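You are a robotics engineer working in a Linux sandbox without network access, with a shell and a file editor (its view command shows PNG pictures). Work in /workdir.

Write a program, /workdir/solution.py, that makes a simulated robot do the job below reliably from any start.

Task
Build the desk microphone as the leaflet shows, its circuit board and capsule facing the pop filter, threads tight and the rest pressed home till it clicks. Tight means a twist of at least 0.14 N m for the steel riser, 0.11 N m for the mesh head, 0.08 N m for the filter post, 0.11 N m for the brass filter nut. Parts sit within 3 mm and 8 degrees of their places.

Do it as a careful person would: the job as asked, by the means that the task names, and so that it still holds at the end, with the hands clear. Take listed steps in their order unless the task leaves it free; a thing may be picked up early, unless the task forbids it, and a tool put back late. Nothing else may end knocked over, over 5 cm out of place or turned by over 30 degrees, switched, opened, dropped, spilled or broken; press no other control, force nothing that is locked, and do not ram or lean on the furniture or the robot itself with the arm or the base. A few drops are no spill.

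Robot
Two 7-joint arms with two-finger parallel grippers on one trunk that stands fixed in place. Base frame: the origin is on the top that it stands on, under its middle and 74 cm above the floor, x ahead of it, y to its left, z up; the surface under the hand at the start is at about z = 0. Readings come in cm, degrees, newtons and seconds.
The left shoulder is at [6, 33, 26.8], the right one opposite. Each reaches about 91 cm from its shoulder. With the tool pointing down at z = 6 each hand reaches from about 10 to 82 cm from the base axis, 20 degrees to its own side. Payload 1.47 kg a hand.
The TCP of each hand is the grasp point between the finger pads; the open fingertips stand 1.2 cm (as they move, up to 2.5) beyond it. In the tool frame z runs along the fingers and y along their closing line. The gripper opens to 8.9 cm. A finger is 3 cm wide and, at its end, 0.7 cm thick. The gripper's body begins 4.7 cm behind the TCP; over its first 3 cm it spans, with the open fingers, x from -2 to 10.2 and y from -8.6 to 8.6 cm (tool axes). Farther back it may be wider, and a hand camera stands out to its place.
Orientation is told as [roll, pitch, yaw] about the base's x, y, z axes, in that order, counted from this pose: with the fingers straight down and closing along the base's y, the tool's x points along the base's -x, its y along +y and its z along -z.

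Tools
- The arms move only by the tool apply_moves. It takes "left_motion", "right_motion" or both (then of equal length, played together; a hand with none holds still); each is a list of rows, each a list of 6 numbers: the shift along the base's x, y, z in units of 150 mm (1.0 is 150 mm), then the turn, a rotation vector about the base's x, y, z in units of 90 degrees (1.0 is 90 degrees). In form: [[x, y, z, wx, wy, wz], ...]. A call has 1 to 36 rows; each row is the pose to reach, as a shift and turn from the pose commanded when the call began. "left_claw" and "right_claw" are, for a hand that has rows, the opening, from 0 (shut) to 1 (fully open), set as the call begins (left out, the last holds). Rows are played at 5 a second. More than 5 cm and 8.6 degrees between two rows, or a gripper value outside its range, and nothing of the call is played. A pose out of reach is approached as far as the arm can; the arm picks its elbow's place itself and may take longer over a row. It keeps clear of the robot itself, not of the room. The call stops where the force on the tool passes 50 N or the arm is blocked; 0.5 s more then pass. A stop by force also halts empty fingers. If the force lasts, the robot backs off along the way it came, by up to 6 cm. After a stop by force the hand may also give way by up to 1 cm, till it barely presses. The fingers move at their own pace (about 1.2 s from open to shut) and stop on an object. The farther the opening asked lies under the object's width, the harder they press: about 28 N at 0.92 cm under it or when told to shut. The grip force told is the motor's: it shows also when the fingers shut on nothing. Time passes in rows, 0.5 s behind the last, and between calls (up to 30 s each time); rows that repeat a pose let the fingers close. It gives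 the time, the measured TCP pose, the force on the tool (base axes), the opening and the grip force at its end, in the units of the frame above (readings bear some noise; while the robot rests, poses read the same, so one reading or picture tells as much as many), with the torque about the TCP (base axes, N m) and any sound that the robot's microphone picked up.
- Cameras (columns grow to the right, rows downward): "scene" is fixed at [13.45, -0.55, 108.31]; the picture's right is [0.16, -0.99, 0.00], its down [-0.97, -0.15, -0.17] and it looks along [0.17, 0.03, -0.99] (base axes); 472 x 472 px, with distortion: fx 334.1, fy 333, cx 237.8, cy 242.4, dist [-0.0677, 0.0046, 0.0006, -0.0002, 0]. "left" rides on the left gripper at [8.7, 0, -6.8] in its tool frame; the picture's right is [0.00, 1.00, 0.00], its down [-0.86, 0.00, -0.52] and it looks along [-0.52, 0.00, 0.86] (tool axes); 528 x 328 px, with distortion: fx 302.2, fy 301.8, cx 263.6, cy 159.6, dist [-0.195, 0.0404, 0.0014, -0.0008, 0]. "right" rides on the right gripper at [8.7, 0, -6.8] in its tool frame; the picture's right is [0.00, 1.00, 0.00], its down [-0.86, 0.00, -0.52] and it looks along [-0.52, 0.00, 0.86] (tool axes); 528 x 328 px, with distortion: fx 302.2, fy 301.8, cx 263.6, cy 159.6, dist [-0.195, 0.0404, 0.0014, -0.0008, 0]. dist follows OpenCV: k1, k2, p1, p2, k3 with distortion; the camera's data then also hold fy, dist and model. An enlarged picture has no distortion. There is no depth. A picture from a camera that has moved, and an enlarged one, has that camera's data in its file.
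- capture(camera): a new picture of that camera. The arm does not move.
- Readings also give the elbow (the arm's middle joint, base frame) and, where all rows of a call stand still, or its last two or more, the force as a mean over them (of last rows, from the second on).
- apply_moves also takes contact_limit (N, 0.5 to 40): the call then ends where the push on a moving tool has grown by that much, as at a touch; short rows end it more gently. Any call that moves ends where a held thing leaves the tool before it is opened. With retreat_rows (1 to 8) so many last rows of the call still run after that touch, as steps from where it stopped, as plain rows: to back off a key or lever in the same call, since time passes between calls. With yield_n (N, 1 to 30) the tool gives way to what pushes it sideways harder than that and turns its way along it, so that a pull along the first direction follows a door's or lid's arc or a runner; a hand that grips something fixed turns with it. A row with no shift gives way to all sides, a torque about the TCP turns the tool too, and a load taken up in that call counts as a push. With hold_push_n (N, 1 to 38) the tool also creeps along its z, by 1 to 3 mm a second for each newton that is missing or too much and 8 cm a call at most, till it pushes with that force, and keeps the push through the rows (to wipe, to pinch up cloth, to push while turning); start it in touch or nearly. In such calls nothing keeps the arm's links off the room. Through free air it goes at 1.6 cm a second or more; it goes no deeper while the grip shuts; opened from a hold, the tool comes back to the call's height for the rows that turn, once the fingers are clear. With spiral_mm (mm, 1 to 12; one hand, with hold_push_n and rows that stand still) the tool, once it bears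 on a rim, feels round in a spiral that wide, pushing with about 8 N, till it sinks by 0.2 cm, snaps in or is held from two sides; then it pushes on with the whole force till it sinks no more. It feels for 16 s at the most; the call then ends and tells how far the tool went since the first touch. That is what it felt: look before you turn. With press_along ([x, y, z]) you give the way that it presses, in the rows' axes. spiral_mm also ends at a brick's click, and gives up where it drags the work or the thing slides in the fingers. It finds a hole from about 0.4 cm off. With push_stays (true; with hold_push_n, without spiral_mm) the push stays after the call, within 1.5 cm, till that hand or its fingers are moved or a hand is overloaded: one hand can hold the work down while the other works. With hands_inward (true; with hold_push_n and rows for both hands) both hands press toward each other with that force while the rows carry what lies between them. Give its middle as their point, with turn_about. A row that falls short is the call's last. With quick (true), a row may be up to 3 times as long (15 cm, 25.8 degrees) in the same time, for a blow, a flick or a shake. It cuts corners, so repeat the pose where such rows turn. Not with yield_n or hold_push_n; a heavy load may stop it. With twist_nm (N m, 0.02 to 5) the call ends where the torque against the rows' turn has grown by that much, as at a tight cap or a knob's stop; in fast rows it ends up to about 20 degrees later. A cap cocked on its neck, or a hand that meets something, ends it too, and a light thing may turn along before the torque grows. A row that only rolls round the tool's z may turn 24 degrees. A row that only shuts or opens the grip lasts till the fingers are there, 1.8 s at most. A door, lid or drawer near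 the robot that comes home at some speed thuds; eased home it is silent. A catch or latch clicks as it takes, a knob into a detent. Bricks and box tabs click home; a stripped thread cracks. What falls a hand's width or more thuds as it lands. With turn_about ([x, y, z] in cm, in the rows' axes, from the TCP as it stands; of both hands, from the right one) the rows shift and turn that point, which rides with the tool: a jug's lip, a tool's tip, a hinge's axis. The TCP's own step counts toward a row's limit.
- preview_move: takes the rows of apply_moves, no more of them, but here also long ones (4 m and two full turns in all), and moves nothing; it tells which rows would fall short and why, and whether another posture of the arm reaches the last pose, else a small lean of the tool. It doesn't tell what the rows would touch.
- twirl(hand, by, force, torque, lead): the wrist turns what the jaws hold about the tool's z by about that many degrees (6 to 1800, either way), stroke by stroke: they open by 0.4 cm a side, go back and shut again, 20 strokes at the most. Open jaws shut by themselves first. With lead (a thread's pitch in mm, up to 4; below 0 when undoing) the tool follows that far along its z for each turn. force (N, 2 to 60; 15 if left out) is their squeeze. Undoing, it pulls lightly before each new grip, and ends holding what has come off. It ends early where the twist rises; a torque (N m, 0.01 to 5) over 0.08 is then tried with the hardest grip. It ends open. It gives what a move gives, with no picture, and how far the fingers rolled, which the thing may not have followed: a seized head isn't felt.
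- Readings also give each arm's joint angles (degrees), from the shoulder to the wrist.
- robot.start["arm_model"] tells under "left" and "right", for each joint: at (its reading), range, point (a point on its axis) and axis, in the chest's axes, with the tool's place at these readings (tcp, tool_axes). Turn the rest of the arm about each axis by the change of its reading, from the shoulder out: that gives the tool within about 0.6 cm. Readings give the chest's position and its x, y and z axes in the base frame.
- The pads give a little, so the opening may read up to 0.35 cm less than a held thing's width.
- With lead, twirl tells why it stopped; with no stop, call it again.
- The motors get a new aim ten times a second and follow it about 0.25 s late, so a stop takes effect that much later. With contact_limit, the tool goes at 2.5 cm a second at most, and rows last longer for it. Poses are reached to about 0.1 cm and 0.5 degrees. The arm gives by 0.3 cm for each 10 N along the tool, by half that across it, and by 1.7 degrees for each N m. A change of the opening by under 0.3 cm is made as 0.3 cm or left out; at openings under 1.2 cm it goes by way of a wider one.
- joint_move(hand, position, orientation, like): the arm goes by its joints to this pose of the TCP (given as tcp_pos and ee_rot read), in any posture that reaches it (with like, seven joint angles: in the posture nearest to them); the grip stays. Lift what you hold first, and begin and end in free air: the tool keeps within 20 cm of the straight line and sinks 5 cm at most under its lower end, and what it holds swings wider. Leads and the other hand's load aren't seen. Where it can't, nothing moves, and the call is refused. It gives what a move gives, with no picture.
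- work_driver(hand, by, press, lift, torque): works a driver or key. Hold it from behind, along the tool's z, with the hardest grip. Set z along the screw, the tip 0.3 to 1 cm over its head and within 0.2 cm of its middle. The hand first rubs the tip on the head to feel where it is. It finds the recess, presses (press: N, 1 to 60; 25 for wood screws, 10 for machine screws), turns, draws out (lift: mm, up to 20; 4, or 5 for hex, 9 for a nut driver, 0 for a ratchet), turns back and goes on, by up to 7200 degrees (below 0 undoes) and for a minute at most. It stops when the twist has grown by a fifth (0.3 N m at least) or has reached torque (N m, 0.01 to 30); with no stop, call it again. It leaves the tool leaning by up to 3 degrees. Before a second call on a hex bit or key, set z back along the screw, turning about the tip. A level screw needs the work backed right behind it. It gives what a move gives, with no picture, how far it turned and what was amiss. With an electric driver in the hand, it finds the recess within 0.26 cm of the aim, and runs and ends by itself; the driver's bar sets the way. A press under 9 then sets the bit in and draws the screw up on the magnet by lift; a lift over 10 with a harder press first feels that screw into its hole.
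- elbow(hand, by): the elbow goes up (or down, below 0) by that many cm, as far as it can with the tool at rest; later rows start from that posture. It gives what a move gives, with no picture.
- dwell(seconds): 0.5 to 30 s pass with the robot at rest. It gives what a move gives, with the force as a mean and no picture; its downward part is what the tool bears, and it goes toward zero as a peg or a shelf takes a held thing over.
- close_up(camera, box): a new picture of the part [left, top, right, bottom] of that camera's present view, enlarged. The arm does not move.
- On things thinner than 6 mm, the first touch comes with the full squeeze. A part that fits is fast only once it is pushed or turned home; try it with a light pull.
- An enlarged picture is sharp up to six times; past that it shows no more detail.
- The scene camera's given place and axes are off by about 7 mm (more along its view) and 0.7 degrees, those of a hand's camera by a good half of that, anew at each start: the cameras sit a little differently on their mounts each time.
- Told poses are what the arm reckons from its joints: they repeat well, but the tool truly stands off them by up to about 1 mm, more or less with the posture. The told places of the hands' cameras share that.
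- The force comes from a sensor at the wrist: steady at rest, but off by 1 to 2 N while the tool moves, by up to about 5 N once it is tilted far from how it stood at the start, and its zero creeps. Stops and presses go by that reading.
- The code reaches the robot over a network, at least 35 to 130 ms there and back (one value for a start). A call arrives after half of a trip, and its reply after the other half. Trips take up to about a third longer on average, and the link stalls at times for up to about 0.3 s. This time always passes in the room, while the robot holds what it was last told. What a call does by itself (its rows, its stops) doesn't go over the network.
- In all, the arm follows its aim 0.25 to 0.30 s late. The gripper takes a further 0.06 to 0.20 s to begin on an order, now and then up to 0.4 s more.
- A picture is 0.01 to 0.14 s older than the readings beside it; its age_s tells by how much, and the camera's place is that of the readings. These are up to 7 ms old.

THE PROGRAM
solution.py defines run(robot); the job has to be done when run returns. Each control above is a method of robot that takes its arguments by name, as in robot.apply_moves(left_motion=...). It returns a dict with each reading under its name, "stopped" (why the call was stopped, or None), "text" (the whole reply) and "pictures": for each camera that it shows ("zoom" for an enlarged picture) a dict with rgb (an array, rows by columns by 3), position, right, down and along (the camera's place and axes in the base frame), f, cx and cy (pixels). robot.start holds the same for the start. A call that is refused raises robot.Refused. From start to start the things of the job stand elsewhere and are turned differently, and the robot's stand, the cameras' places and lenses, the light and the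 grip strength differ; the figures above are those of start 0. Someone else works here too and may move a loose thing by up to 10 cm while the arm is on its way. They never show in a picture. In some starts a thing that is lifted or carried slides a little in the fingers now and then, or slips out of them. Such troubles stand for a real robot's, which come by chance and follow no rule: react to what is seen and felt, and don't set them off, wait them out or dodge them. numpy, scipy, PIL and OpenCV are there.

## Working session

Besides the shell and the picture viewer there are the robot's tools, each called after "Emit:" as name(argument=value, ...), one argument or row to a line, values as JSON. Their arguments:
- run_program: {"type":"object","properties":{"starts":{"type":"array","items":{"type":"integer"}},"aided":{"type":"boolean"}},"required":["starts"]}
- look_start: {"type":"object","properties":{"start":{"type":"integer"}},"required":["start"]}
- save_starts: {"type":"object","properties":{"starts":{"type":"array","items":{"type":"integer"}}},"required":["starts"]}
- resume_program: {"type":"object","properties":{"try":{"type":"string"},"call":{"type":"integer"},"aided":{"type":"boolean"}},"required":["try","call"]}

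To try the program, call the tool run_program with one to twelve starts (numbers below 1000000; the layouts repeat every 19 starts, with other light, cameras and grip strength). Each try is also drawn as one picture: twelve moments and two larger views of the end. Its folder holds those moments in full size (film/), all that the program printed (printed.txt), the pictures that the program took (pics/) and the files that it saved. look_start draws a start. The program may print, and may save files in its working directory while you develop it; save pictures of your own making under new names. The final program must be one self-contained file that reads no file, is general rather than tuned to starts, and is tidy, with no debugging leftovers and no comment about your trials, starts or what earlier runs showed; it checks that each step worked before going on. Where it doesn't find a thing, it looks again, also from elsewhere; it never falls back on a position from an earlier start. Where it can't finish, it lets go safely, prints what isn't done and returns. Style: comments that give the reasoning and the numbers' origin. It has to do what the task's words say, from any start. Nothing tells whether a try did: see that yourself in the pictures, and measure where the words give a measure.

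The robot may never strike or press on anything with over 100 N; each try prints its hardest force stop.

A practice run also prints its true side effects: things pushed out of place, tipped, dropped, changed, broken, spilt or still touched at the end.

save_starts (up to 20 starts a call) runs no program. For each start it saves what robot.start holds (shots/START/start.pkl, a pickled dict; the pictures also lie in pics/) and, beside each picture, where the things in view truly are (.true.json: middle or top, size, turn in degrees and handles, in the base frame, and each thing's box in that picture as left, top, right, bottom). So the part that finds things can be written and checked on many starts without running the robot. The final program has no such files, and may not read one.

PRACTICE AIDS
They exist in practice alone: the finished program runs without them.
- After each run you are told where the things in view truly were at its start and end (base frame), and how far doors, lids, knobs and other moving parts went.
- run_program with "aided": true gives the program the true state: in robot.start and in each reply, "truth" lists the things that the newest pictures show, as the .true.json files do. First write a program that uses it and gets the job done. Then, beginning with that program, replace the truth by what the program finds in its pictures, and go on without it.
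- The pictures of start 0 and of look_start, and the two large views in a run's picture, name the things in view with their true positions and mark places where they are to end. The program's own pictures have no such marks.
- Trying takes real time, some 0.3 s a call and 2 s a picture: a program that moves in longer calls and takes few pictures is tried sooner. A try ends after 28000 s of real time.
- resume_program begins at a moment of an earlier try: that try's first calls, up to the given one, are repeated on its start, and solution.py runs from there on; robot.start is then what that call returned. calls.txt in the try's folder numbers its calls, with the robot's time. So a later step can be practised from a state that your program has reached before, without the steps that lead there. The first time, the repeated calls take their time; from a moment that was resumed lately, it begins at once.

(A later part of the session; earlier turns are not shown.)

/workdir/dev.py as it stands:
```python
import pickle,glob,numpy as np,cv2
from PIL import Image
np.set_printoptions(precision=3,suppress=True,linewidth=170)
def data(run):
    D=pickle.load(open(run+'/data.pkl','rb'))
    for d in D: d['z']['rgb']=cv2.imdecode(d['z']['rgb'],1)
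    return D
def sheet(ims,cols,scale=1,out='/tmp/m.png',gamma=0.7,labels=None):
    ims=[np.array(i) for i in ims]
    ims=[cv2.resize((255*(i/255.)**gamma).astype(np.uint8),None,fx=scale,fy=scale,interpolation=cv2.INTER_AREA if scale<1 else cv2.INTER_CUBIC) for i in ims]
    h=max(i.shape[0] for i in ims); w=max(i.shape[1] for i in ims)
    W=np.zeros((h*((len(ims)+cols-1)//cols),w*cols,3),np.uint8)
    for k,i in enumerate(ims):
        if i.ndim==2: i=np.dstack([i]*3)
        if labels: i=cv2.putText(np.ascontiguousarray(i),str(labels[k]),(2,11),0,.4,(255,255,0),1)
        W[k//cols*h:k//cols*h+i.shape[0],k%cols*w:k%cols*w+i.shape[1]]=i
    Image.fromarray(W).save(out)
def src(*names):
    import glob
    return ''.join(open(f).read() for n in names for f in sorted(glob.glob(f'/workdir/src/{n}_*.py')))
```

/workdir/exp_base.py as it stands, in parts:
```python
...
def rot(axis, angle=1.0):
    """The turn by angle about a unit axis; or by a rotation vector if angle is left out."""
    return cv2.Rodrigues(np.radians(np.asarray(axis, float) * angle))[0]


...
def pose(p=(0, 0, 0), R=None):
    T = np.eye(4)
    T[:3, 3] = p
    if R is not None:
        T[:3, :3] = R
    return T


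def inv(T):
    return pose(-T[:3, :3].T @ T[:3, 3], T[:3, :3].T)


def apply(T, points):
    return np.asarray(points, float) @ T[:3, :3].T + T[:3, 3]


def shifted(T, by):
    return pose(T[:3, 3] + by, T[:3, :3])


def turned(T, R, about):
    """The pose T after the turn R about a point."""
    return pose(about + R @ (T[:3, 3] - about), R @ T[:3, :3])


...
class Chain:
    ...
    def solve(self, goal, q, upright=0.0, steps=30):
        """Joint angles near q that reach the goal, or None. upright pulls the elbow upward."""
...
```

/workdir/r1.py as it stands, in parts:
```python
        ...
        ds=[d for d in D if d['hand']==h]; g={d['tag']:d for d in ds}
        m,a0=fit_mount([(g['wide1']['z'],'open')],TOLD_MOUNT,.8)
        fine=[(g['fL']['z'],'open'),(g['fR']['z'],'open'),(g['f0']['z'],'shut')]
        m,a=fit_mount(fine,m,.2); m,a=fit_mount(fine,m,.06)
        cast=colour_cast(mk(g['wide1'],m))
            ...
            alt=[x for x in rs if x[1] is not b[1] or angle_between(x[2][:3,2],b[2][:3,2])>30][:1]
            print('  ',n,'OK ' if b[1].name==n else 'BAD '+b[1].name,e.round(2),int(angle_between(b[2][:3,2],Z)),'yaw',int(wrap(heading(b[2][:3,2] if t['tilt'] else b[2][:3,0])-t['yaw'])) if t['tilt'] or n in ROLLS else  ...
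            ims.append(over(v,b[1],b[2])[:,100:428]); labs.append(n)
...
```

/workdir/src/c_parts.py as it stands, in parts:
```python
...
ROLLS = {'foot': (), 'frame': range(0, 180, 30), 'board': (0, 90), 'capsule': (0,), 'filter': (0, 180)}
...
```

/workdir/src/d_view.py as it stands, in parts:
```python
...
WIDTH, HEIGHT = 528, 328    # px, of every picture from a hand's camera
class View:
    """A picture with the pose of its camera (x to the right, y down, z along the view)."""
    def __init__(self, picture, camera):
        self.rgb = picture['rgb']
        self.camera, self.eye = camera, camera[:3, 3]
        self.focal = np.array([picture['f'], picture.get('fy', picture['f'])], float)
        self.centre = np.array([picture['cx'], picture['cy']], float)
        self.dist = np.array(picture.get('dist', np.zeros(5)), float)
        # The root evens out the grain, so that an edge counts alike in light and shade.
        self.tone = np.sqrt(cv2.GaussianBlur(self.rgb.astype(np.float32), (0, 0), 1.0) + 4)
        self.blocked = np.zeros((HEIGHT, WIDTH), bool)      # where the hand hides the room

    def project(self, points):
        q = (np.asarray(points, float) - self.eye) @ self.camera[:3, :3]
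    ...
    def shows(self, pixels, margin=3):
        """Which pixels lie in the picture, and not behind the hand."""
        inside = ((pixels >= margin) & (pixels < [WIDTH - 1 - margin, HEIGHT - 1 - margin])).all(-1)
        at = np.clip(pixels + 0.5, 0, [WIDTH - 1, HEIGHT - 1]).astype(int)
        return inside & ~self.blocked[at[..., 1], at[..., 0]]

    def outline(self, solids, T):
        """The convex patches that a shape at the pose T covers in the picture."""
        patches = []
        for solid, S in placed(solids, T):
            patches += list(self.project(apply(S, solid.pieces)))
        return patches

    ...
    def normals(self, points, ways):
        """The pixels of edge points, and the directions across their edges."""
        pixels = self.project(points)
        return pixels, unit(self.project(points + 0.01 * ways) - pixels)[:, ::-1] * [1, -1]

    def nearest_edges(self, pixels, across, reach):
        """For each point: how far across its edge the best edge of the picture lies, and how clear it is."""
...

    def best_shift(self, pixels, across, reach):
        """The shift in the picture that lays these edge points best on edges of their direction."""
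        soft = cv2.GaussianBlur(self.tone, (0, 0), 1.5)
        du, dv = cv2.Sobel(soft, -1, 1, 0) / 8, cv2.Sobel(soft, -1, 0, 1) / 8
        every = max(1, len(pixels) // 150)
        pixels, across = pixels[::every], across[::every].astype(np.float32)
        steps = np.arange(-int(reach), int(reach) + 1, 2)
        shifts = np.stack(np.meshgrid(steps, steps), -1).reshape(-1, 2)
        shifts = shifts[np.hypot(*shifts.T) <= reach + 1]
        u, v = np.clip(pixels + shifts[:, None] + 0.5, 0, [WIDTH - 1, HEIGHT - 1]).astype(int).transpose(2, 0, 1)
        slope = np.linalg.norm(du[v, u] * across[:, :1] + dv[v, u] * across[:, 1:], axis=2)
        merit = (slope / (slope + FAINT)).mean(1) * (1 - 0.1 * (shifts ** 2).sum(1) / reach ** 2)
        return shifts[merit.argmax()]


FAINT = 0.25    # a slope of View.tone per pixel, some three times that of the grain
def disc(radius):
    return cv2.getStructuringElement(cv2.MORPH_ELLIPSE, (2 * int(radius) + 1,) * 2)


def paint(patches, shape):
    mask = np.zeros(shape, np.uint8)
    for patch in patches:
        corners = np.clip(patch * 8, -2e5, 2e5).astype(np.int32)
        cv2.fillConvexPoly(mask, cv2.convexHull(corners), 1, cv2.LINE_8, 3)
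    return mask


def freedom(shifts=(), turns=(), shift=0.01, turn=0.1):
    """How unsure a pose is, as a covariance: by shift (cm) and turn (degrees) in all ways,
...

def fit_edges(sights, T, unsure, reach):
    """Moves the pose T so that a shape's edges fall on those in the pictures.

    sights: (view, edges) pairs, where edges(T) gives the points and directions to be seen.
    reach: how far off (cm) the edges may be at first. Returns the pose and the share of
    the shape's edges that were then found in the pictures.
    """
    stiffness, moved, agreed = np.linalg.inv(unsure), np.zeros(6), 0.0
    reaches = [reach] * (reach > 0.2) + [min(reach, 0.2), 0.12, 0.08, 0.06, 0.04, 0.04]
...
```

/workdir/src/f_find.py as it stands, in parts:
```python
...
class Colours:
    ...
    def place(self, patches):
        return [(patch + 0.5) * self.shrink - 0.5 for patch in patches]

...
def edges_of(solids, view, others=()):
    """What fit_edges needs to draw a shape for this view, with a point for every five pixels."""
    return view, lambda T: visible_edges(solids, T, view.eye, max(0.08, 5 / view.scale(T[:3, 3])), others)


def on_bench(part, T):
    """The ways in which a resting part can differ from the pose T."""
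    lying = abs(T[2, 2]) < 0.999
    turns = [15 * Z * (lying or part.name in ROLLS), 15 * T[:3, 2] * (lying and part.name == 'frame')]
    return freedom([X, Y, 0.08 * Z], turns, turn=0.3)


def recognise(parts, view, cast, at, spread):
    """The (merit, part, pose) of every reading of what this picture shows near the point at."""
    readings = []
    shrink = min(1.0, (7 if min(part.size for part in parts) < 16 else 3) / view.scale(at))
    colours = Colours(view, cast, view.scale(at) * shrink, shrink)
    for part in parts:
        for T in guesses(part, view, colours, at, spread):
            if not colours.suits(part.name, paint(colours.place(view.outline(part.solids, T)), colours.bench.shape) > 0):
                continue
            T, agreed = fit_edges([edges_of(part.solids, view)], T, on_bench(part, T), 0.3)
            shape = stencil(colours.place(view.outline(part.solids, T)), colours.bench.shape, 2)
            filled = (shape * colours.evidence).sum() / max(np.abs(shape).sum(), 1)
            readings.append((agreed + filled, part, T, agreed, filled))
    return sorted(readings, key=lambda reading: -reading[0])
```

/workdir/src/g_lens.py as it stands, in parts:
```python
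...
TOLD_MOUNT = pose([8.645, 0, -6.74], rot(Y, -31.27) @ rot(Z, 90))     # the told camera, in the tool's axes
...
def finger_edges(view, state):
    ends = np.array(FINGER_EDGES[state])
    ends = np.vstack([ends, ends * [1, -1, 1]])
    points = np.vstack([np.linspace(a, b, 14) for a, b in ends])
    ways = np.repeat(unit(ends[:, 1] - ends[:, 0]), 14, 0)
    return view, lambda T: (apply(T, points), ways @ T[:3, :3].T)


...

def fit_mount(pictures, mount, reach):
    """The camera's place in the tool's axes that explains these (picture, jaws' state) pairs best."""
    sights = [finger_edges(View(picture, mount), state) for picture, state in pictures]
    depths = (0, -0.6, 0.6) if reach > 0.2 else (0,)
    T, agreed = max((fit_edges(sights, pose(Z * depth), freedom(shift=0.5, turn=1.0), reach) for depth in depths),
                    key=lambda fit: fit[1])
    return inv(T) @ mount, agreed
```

View /tmp/m.png

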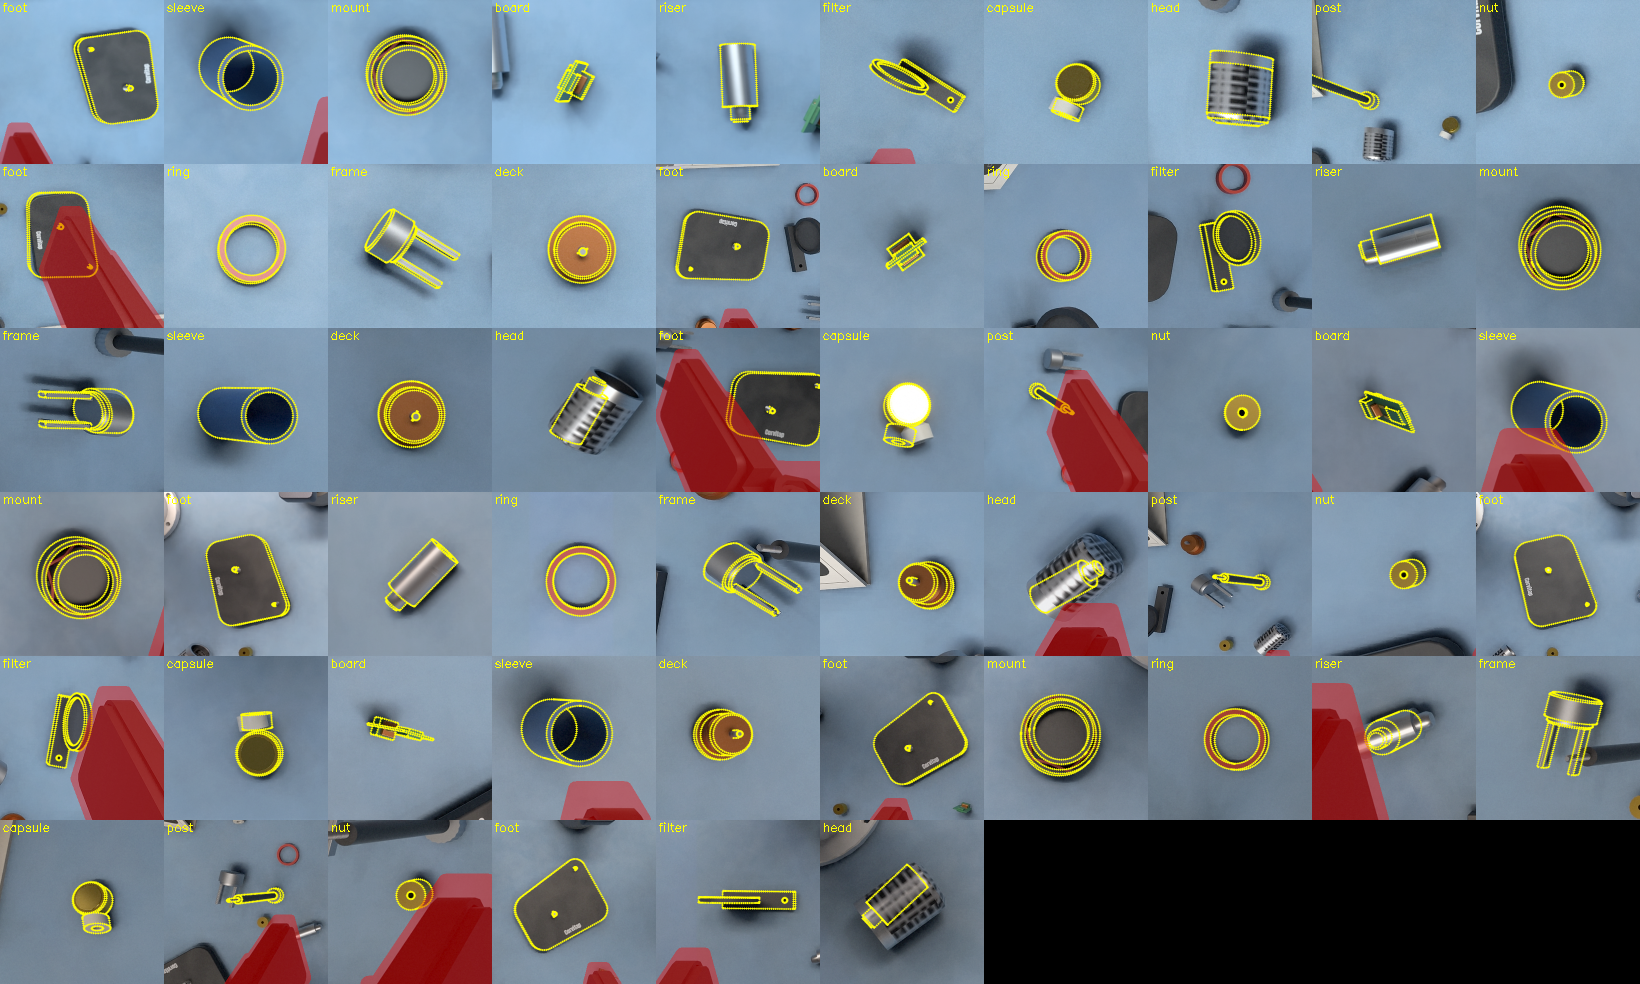

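```bash
cd /workdir && python3 - <<'EOF'
p='/workdir/src/d_view.py'; s=open(p).read()
a=s.index("    def best_shift"); b=s.index("FAINT = ")
s=s[:a]+'''    def edge_field(self, blur):
        """The edges' directions as complex numbers of twice their angle, up to 1 long. Texture and
        grain point all ways and so cancel out; an edge counts the same whichever side is the brighter."""
        if blur not in self.fields:
            soft = cv2.GaussianBlur(self.tone, (0, 0), 0.8)
            du, dv = cv2.Sobel(soft, -1, 1, 0) / 8, cv2.Sobel(soft, -1, 0, 1) / 8
            field = np.dstack([(du * du - dv * dv).sum(2), 2 * (du * dv).sum(2)])
            field /= (du * du + dv * dv).sum(2)[..., None] + (0.6 * FAINT) ** 2
            field[self.blocked] = 0
            field = cv2.copyMakeBorder(cv2.GaussianBlur(field, (0, 0), blur), 1, 1, 1, 1, cv2.BORDER_CONSTANT, value=0)
            self.fields[blur] = field.view(np.complex64)[..., 0]
        return self.fields[blur]

    def support(self, pixels, across, blur):
        """How well the picture bears out an edge at each of these points, from -1 to 1."""
        u, v = np.moveaxis(np.clip(pixels + 1.5, 0, [WIDTH + 1, HEIGHT + 1]).astype(np.int16), -1, 0)
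        return (self.edge_field(blur)[v, u] * (across[..., 0] - 1j * across[..., 1]).astype(np.complex64) ** 2).real


'''+s[b:]
s=s.replace("""        self.blocked = np.zeros((HEIGHT, WIDTH), bool)      # where the hand hides the room
""","""        self.blocked = np.zeros((HEIGHT, WIDTH), bool)      # where the hand hides the room
        self.fields = {}
""")
a=s.index("def fit_edges")
s=s[:a]+'''def settle(sight, T, plane, reach, axis=Z, swing=0):
    """The pose near T at which a shape's edges are best borne out by one picture. All shifts within
    reach along the plane's two vectors are tried, with all turns within swing about the axis."""
    view, edges = sight
    points, ways = edges(T)
    seen = np.flatnonzero(view.shows(view.project(points), -20))
    if len(seen) < 8:
        return T
    seen = seen[::max(1, len(seen) // 120)]
    points, ways, middle = points[seen], ways[seen], points[seen].mean(0)
    step = max(2.0 / view.scale(middle), reach / 10)
    line = np.arange(-int(reach / step), int(reach / step) + 1) * step
    grid = np.stack(np.meshgrid(line, line), -1).reshape(-1, 2)
    grid = grid[np.hypot(*grid.T) <= reach + step / 2]
    shifts = (view.project(middle + grid @ np.array(plane)) - view.project(middle)).astype(np.float32)
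    count = int(np.radians(swing) * np.linalg.norm(points - middle, axis=1).max() / (1.5 * step))
    best = -np.inf, T
    for angle in np.linspace(-swing, swing, 2 * count + 1) if count else [0]:
        R = rot(axis, angle)
        pixels, across = view.normals(middle + (points - middle) @ R.T, ways @ R.T)
        merit = view.support(pixels.astype(np.float32) + shifts[:, None], across, 1.5).mean(1)
        merit -= 0.03 * ((grid ** 2).sum(1) / reach ** 2 + (angle / max(swing, 1)) ** 2)    # of equals, the nearest
        if merit.max() > best[0]:
            best = merit.max(), shifted(turned(T, R, middle), grid[merit.argmax()] @ np.array(plane))
    return best[1]


def fit_edges(sights, T, unsure, reach=0.15):
    """Moves the pose T so that a shape's edges fall on those in the pictures.

    sights: (view, edges) pairs, where edges(T) gives the points and directions to be seen.
    reach: how far off (cm) the edges may be at first. Returns the pose, and how well the
    pictures bear out its edges (0 for a wrong pose, 0.5 to 1 for a right one).
    """
    stiffness, moved, support = np.linalg.inv(unsure), np.zeros(6), []
    for k, reach in enumerate(np.minimum(reach, [1, 0.12, 0.08, 0.06, 0.04, 0.04])):
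        if k % 3 == 0:
            drawn, drawn_at = [edges(T) for _, edges in sights], inv(T)
        rows, misses, weights, support = [], [], [], []
        for (view, _), (points, ways) in zip(sights, drawn):
            points, ways = apply(T @ drawn_at, points), ways @ (T @ drawn_at)[:3, :3].T
            seen = view.shows(view.project(points))
            if seen.sum() < 8:
                continue
            points, (pixels, across) = points[seen], view.normals(points[seen], ways[seen])
            scale = view.scale(points.mean(0))
            near = max(reach * scale, 2.0)
            offset, clear = view.nearest_edges(pixels, across, near)
            clear *= np.clip(view.support(pixels + across * offset[:, None], across, 0.7), 0, 1)
            support.append(view.support(pixels, across, 0.7))
            pull = np.stack([((view.project(points + 0.01 * e) - pixels) * across).sum(1) for e in np.eye(3)], 1) * 100
            rows.append(np.c_[pull, np.radians(np.cross(points - T[:3, 3], pull))] / scale)
            misses.append(offset / scale)
            # The errors of a picture's points go together; they count as 20 readings of 0.02 cm each.
            weights.append(clear / (1 + (offset / (0.4 * near)) ** 2) * 20 / len(points) / max(0.02, reach / 3) ** 2)
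        if not rows:
            return T, 0.0
        J, miss, weight = np.vstack(rows), np.concatenate(misses), np.concatenate(weights)
        step = np.linalg.solve(J.T @ (J * weight[:, None]) + stiffness, J.T @ (weight * miss) - stiffness @ moved)
        moved += step
        T = pose(T[:3, 3] + step[:3], rot(step[3:]) @ T[:3, :3])
    return T, float(np.concatenate(support).mean())


'''
open(p,'w').write(s)
p='/workdir/src/g_lens.py'; s=open(p).read()
a=s.index("def fit_mount")
s=s[:a]+'''def rough_mount(picture):
    """The camera's place in the tool's axes, from a wide picture with the jaws open."""
    sight = finger_edges(View(picture, TOLD_MOUNT), 'open')
    T, _ = max((fit_edges([sight], settle(sight, pose(Z * depth), (X, Y), 1.2), freedom(shift=0.5, turn=0.7))
                for depth in (-0.9, -0.45, 0, 0.45, 0.9)), key=lambda fit: fit[1])
    return inv(T) @ TOLD_MOUNT


def exact_mount(pictures, mount):
    """The same from enlarged (picture, jaws' state) pairs, and how well they bear it out."""
    sights = [finger_edges(View(picture, mount), state) for picture, state in pictures]
    T, support = fit_edges(sights, pose(), freedom(shift=0.5, turn=2.0))
    return inv(T) @ mount, support


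'''
open(p,'w').write(s)
p='/workdir/src/f_find.py'; s=open(p).read()
a=s.index("            T, agreed = fit_edges([edges_of"); b=s.index("    return sorted(readings")
s=s[:a]+'''            sight = edges_of(part.solids, view)
            T = settle(sight, T, (X, Y), 0.7, Z, 20 * (part.name in ROLLS or abs(T[2, 2]) < 0.999))
            T, support = fit_edges([sight], T, on_bench(part, T))
            inside = paint(colours.place(view.outline(part.solids, T)), colours.bench.shape)
            rim = cv2.dilate(inside, disc(3)) > cv2.dilate(inside, disc(1))
            if inside.any() and rim.any():
                apart = (colours.evidence[inside > 0].mean() - colours.evidence[rim].mean()) / 2
                readings.append((support + apart, part, T, support, apart))
'''+s[b:]
open(p,'w').write(s)
s=open('r1.py').read()
s=s.replace("m,a0=fit_mount([(g['wide1']['z'],'open')],TOLD_MOUNT,.8)","m=rough_mount(g['wide1']['z']); a0=0").replace("m,a=fit_mount(fine,m,.2); m,a=fit_mount(fine,m,.06)","m,a=exact_mount(fine,m)")
s=s.replace("            print('  ',n,'OK '","            if b[1].name!=n or b[0]<1.2 or (alt and alt[0][0]>b[0]-.2) or np.abs(e[:2]).max()>.55: print('  ',n,'OK '")
open('r1.py','w').write(s)
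EOF
python3 r1.py
```

```text
runs/027_start0 left [ 0.474  0.045 -0.297] [-0.281 -0.441  0.139] 0 0.98 [-0.142 -0.047]
   sleeve OK  [ 0.22 -0.1  -0.02] 0 yaw  [0.85 0.74] [('head', 179, [0.78, 0.74])] 1.5s
   mount OK  [ 0.23 -0.1  -0.05] 0 yaw  [0.83 0.68] [('mount', 179, [0.82, 0.53])] 1.5s
   board OK  [ 0.02 -0.18 -0.01] 0 yaw 179 [0.53 0.64] [] 0.5s
   riser OK  [ 0.02 -0.24 -0.  ] 90 yaw 0 [0.49 0.5 ] [('riser', 90, [0.24, 0.47])] 0.5s
runs/027_start0 right [-0.254 -0.217  0.745] [ 0.161 -0.08   0.187] 0 0.98 [-0.023  0.003]
   head OK  [-0.15  0.1  -0.04] 90 yaw 0 [0.62 0.56] [('head', 89, [0.38, 0.49])] 1.3s
   post OK  [-0.05  0.1  -0.01] 0 yaw  [0.67 0.21] [('filter', 0, [0.48, 0.14])] 0.5s
   frame OK  [-0.   -0.09 -0.06] 90 yaw 0 [0.69 0.49] [('filter', 0, [0.36, 0.35])] 0.9s
runs/027_start1 left [-0.143 -0.143  0.588] [0.121 0.02  0.039] 0 0.97 [-0.022 -0.011]
   board OK  [-0.02  0.09  0.  ] 0 yaw 0 [0.39 0.67] [('nut', 90, [0.43, 0.48])] 0.8s
   riser OK  [0.7  0.16 0.  ] 89 yaw 1 [0.43 0.56] [('riser', 89, [0.36, 0.55])] 0.8s
   sleeve OK  [ 0.14 -0.12 -0.06] 0 yaw  [0.92 0.79] [('head', 179, [0.82, 0.8])] 1.4s
   deck OK  [ 0.04 -0.13 -0.04] 0 yaw  [0.88 0.74] [('deck', 147, [0.71, 0.74])] 0.5s
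runs/027_start1 right [-0.091 -0.463 -0.038] [0.262 0.141 0.086] 0 0.99 [-0.     0.006]
   post OK  [ 0.04 -0.11 -0.01] 0 yaw  [0.84 0.35] [('riser', 89, [0.29, 0.29])] 0.4s
runs/027_start2 left [ 0.154 -0.156  0.227] [ 0.144 -0.    -0.102] 0 0.98 [0.161 0.062]
   sleeve OK  [-0.12 -0.02 -0.04] 0 yaw  [0.88 0.59] [('head', 179, [0.82, 0.59])] 1.7s
   mount OK  [-0.12  0.04 -0.05] 0 yaw  [0.81 0.65] [('mount', 179, [0.77, 0.67])] 1.7s
   riser OK  [-0.08 -0.06 -0.  ] 90 yaw 0 [0.6  0.54] [('riser', 90, [0.27, 0.38])] 0.7s
runs/027_start2 right [ 0.176 -0.163  0.006] [ 0.342  0.276 -0.018] 0 0.99 [0.021 0.005]
   deck OK  [ 0.01 -0.62 -0.08] 147 yaw  [0.77 0.78] [('deck', 147, [0.79, 0.73])] 0.5s
   head OK  [ 0.06  0.16 -0.03] 89 yaw 0 [0.4  0.45] [('head', 90, [0.24, 0.45])] 1.5s
   post OK  [ 0.08  0.13 -0.  ] 0 yaw  [0.73 0.45] [('filter', 0, [0.39, 0.22])] 0.4s
runs/027_start4 left [-0.584  0.556 -0.118] [ 0.089  0.428 -0.012] 0 0.99 [0.129 0.054]
   sleeve OK  [ 0.3  -0.   -0.01] 0 yaw  [0.84 0.75] [('head', 179, [0.79, 0.75])] 1.5s
   deck OK  [ 0.51  0.52 -0.14] 147 yaw  [0.76 0.78] [('deck', 147, [0.78, 0.76])] 0.5s
   mount OK  [-0.35  0.11 -0.03] 0 yaw  [0.8  0.63] [('mount', 179, [0.81, 0.42])] 1.5s
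runs/027_start4 right [-0.265  0.173 -0.528] [-0.066  0.525 -0.181] 0 0.99 [0.123 0.059]
   riser OK  [ 0.28 -0.05 -0.01] 90 yaw 0 [0.48 0.35] [('post', 0, [0.52, 0.28])] 0.7s
   frame OK  [ 0.3  -0.02 -0.06] 90 yaw 0 [0.53 0.43] [('filter', 0, [0.2, 0.43])] 1.0s
   post OK  [0.3  0.04 0.01] 0 yaw  [0.61 0.49] [('filter', 0, [0.44, 0.34])] 0.4s
   head OK  [-0.12 -0.05 -0.04] 89 yaw 0 [0.46 0.52] [('head', 0, [0.25, 0.43])] 1.4s
```

```bash
cd /workdir && python3 - <<'EOF'
p='/workdir/src/d_view.py'; s=open(p).read()
s=s.replace("""            field[self.blocked] = 0
            field = cv2.copyMakeBorder(cv2.GaussianBlur(field, (0, 0), blur), 1, 1, 1, 1, cv2.BORDER_CONSTANT, value=0)
""","""            crest = cv2.Canny((du * 1000).astype(np.int16), (dv * 1000).astype(np.int16), 30, 50, L2gradient=True)
            field[self.blocked | (crest == 0)] = 0
            field = cv2.GaussianBlur(field, (0, 0), blur) * np.float32(2.3 * blur)     # 1 again on a clean edge
            field /= np.maximum(np.linalg.norm(field, axis=2, keepdims=True), 1)
            field = cv2.copyMakeBorder(field, 1, 1, 1, 1, cv2.BORDER_CONSTANT, value=0)
""")
s=s.replace("across, 0.7)","across, 1.0)").replace("across, 1.5).mean(1)","across, 1.8).mean(1)")
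open(p,'w').write(s)
EOF
python3 r1.py
```

```text
runs/027_start0 left [ 0.471  0.047 -0.302] [-0.276 -0.413  0.149] 0 0.85 [-0.142 -0.047]
   sleeve OK  [ 0.24 -0.09 -0.02] 0 yaw  [0.76 0.74] [('head', 179, [0.69, 0.74])] 1.6s
   board OK  [-0.   -0.19 -0.01] 0 yaw 179 [0.44 0.64] [] 0.5s
   riser OK  [-0.   -0.25 -0.  ] 90 yaw 0 [0.43 0.5 ] [('riser', 90, [0.17, 0.47])] 0.5s
runs/027_start0 right [-0.256 -0.218  0.742] [ 0.157 -0.063  0.18 ] 0 0.86 [-0.023  0.003]
   filter OK  [-0.11  0.11 -0.14] 0 yaw 0 [0.62 0.53] [('post', 93, [0.29, 0.24])] 0.7s
   head OK  [-0.14  0.1  -0.05] 90 yaw 0 [0.47 0.56] [('head', 89, [0.28, 0.49])] 1.4s
   post OK  [-0.04  0.09 -0.02] 0 yaw  [0.54 0.21] [('filter', 0, [0.38, 0.12])] 0.6s
   foot OK  [ 0.02 -0.03 -0.35] 0 yaw -2 [0.56 0.35] [] 0.1s
   frame OK  [-0.02 -0.09 -0.06] 90 yaw 0 [0.64 0.49] [('head', 89, [0.18, 0.4])] 1.0s
runs/027_start1 left [-0.144 -0.143  0.586] [0.119 0.03  0.038] 0 0.85 [-0.022 -0.011]
   board OK  [-0.01  0.08  0.01] 0 yaw 0 [0.33 0.67] [('nut', 90, [0.44, 0.44])] 0.8s
   riser OK  [ 0.09 -0.02  0.01] 89 yaw 0 [0.36 0.51] [('riser', 89, [0.29, 0.47])] 0.8s
   mount OK  [ 0.04  0.06 -0.06] 0 yaw  [0.74 0.69] [('mount', 179, [0.52, 0.71])] 1.6s
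   frame OK  [-0.08  0.2  -0.07] 89 yaw 0 [0.6  0.54] [('head', 89, [0.16, 0.47])] 1.0s
   sleeve OK  [ 0.13 -0.12 -0.06] 0 yaw  [0.79 0.79] [('head', 179, [0.62, 0.8])] 1.6s
runs/027_start1 right [-0.092 -0.464 -0.039] [0.258 0.148 0.081] 0 0.83 [-0.     0.006]
   head OK  [ 0.26  0.11 -0.04] 89 yaw 0 [0.52 0.58] [('head', 89, [0.36, 0.58])] 1.2s
   foot OK  [ 0.17  0.17 -0.27] 0 yaw 0 [0.55 0.62] [] 0.2s
   capsule OK  [ 0.05 -0.12  0.04] 98 yaw 0 [0.46 0.57] [('capsule', 98, [0.32, 0.48])] 0.9s
   post OK  [ 0.03 -0.11 -0.01] 0 yaw  [0.8  0.34] [('riser', 89, [0.25, 0.32])] 0.4s
   nut OK  [-0.01 -0.08  0.02] 0 yaw  [0.71 0.74] [('nut', 179, [0.54, 0.73])] 0.7s
runs/027_start2 left [ 0.153 -0.156  0.225] [ 0.145  0.008 -0.1  ] 0 0.86 [0.161 0.062]
   sleeve OK  [-0.12 -0.01 -0.04] 0 yaw  [0.8  0.59] [('head', 179, [0.68, 0.59])] 1.7s
   mount OK  [-0.11  0.04 -0.05] 0 yaw  [0.71 0.65] [('mount', 179, [0.51, 0.67])] 1.6s
   riser OK  [-0.08 -0.07 -0.  ] 90 yaw 0 [0.56 0.54] [('riser', 89, [0.45, 0.44])] 0.8s
runs/027_start2 right [ 0.175 -0.164  0.005] [ 0.341  0.285 -0.02 ] 0 0.86 [0.021 0.005]
   deck OK  [ 0.03  0.13 -0.02] 0 yaw  [0.64 0.68] [('deck', 147, [0.4, 0.77])] 0.5s
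   head OK  [ 0.07  0.15 -0.03] 89 yaw 0 [0.35 0.45] [('head', 89, [0.28, 0.45])] 1.5s
   post OK  [ 0.09  0.13 -0.  ] 0 yaw  [0.61 0.45] [('filter', 0, [0.27, 0.22])] 0.4s
   capsule OK  [-0.18 -0.04  0.04] 98 yaw 0 [0.5  0.65] [('capsule', 98, [0.32, 0.52])] 0.6s
runs/027_start4 left [-0.584  0.557 -0.117] [ 0.091  0.421 -0.006] 0 0.87 [0.129 0.054]
   sleeve OK  [ 0.3  -0.   -0.01] 0 yaw  [0.75 0.75] [('head', 179, [0.7, 0.75])] 1.5s
   deck OK  [ 0.27 -0.05 -0.02] 0 yaw  [0.6 0.7] [('deck', 148, [0.45, 0.73])] 0.5s
   mount OK  [-0.34  0.11 -0.03] 0 yaw  [0.64 0.63] [('mount', 179, [0.47, 0.64])] 1.7s
runs/027_start4 right [-0.263  0.174 -0.525] [-0.062  0.512 -0.178] 0 0.86 [0.123 0.059]
   riser OK  [ 0.28 -0.04 -0.01] 90 yaw 0 [0.46 0.35] [('riser', 89, [0.22, 0.46])] 0.8s
   frame OK  [ 0.29 -0.02 -0.06] 90 yaw 0 [0.43 0.43] [('filter', 0, [0.1, 0.49])] 1.0s
   post OK  [0.29 0.04 0.01] 0 yaw  [0.53 0.49] [('filter', 0, [0.23, 0.29])] 0.4s
   head OK  [-0.11 -0.05 -0.04] 89 yaw 0 [0.45 0.52] [('head', 89, [0.32, 0.35])] 1.5s
```

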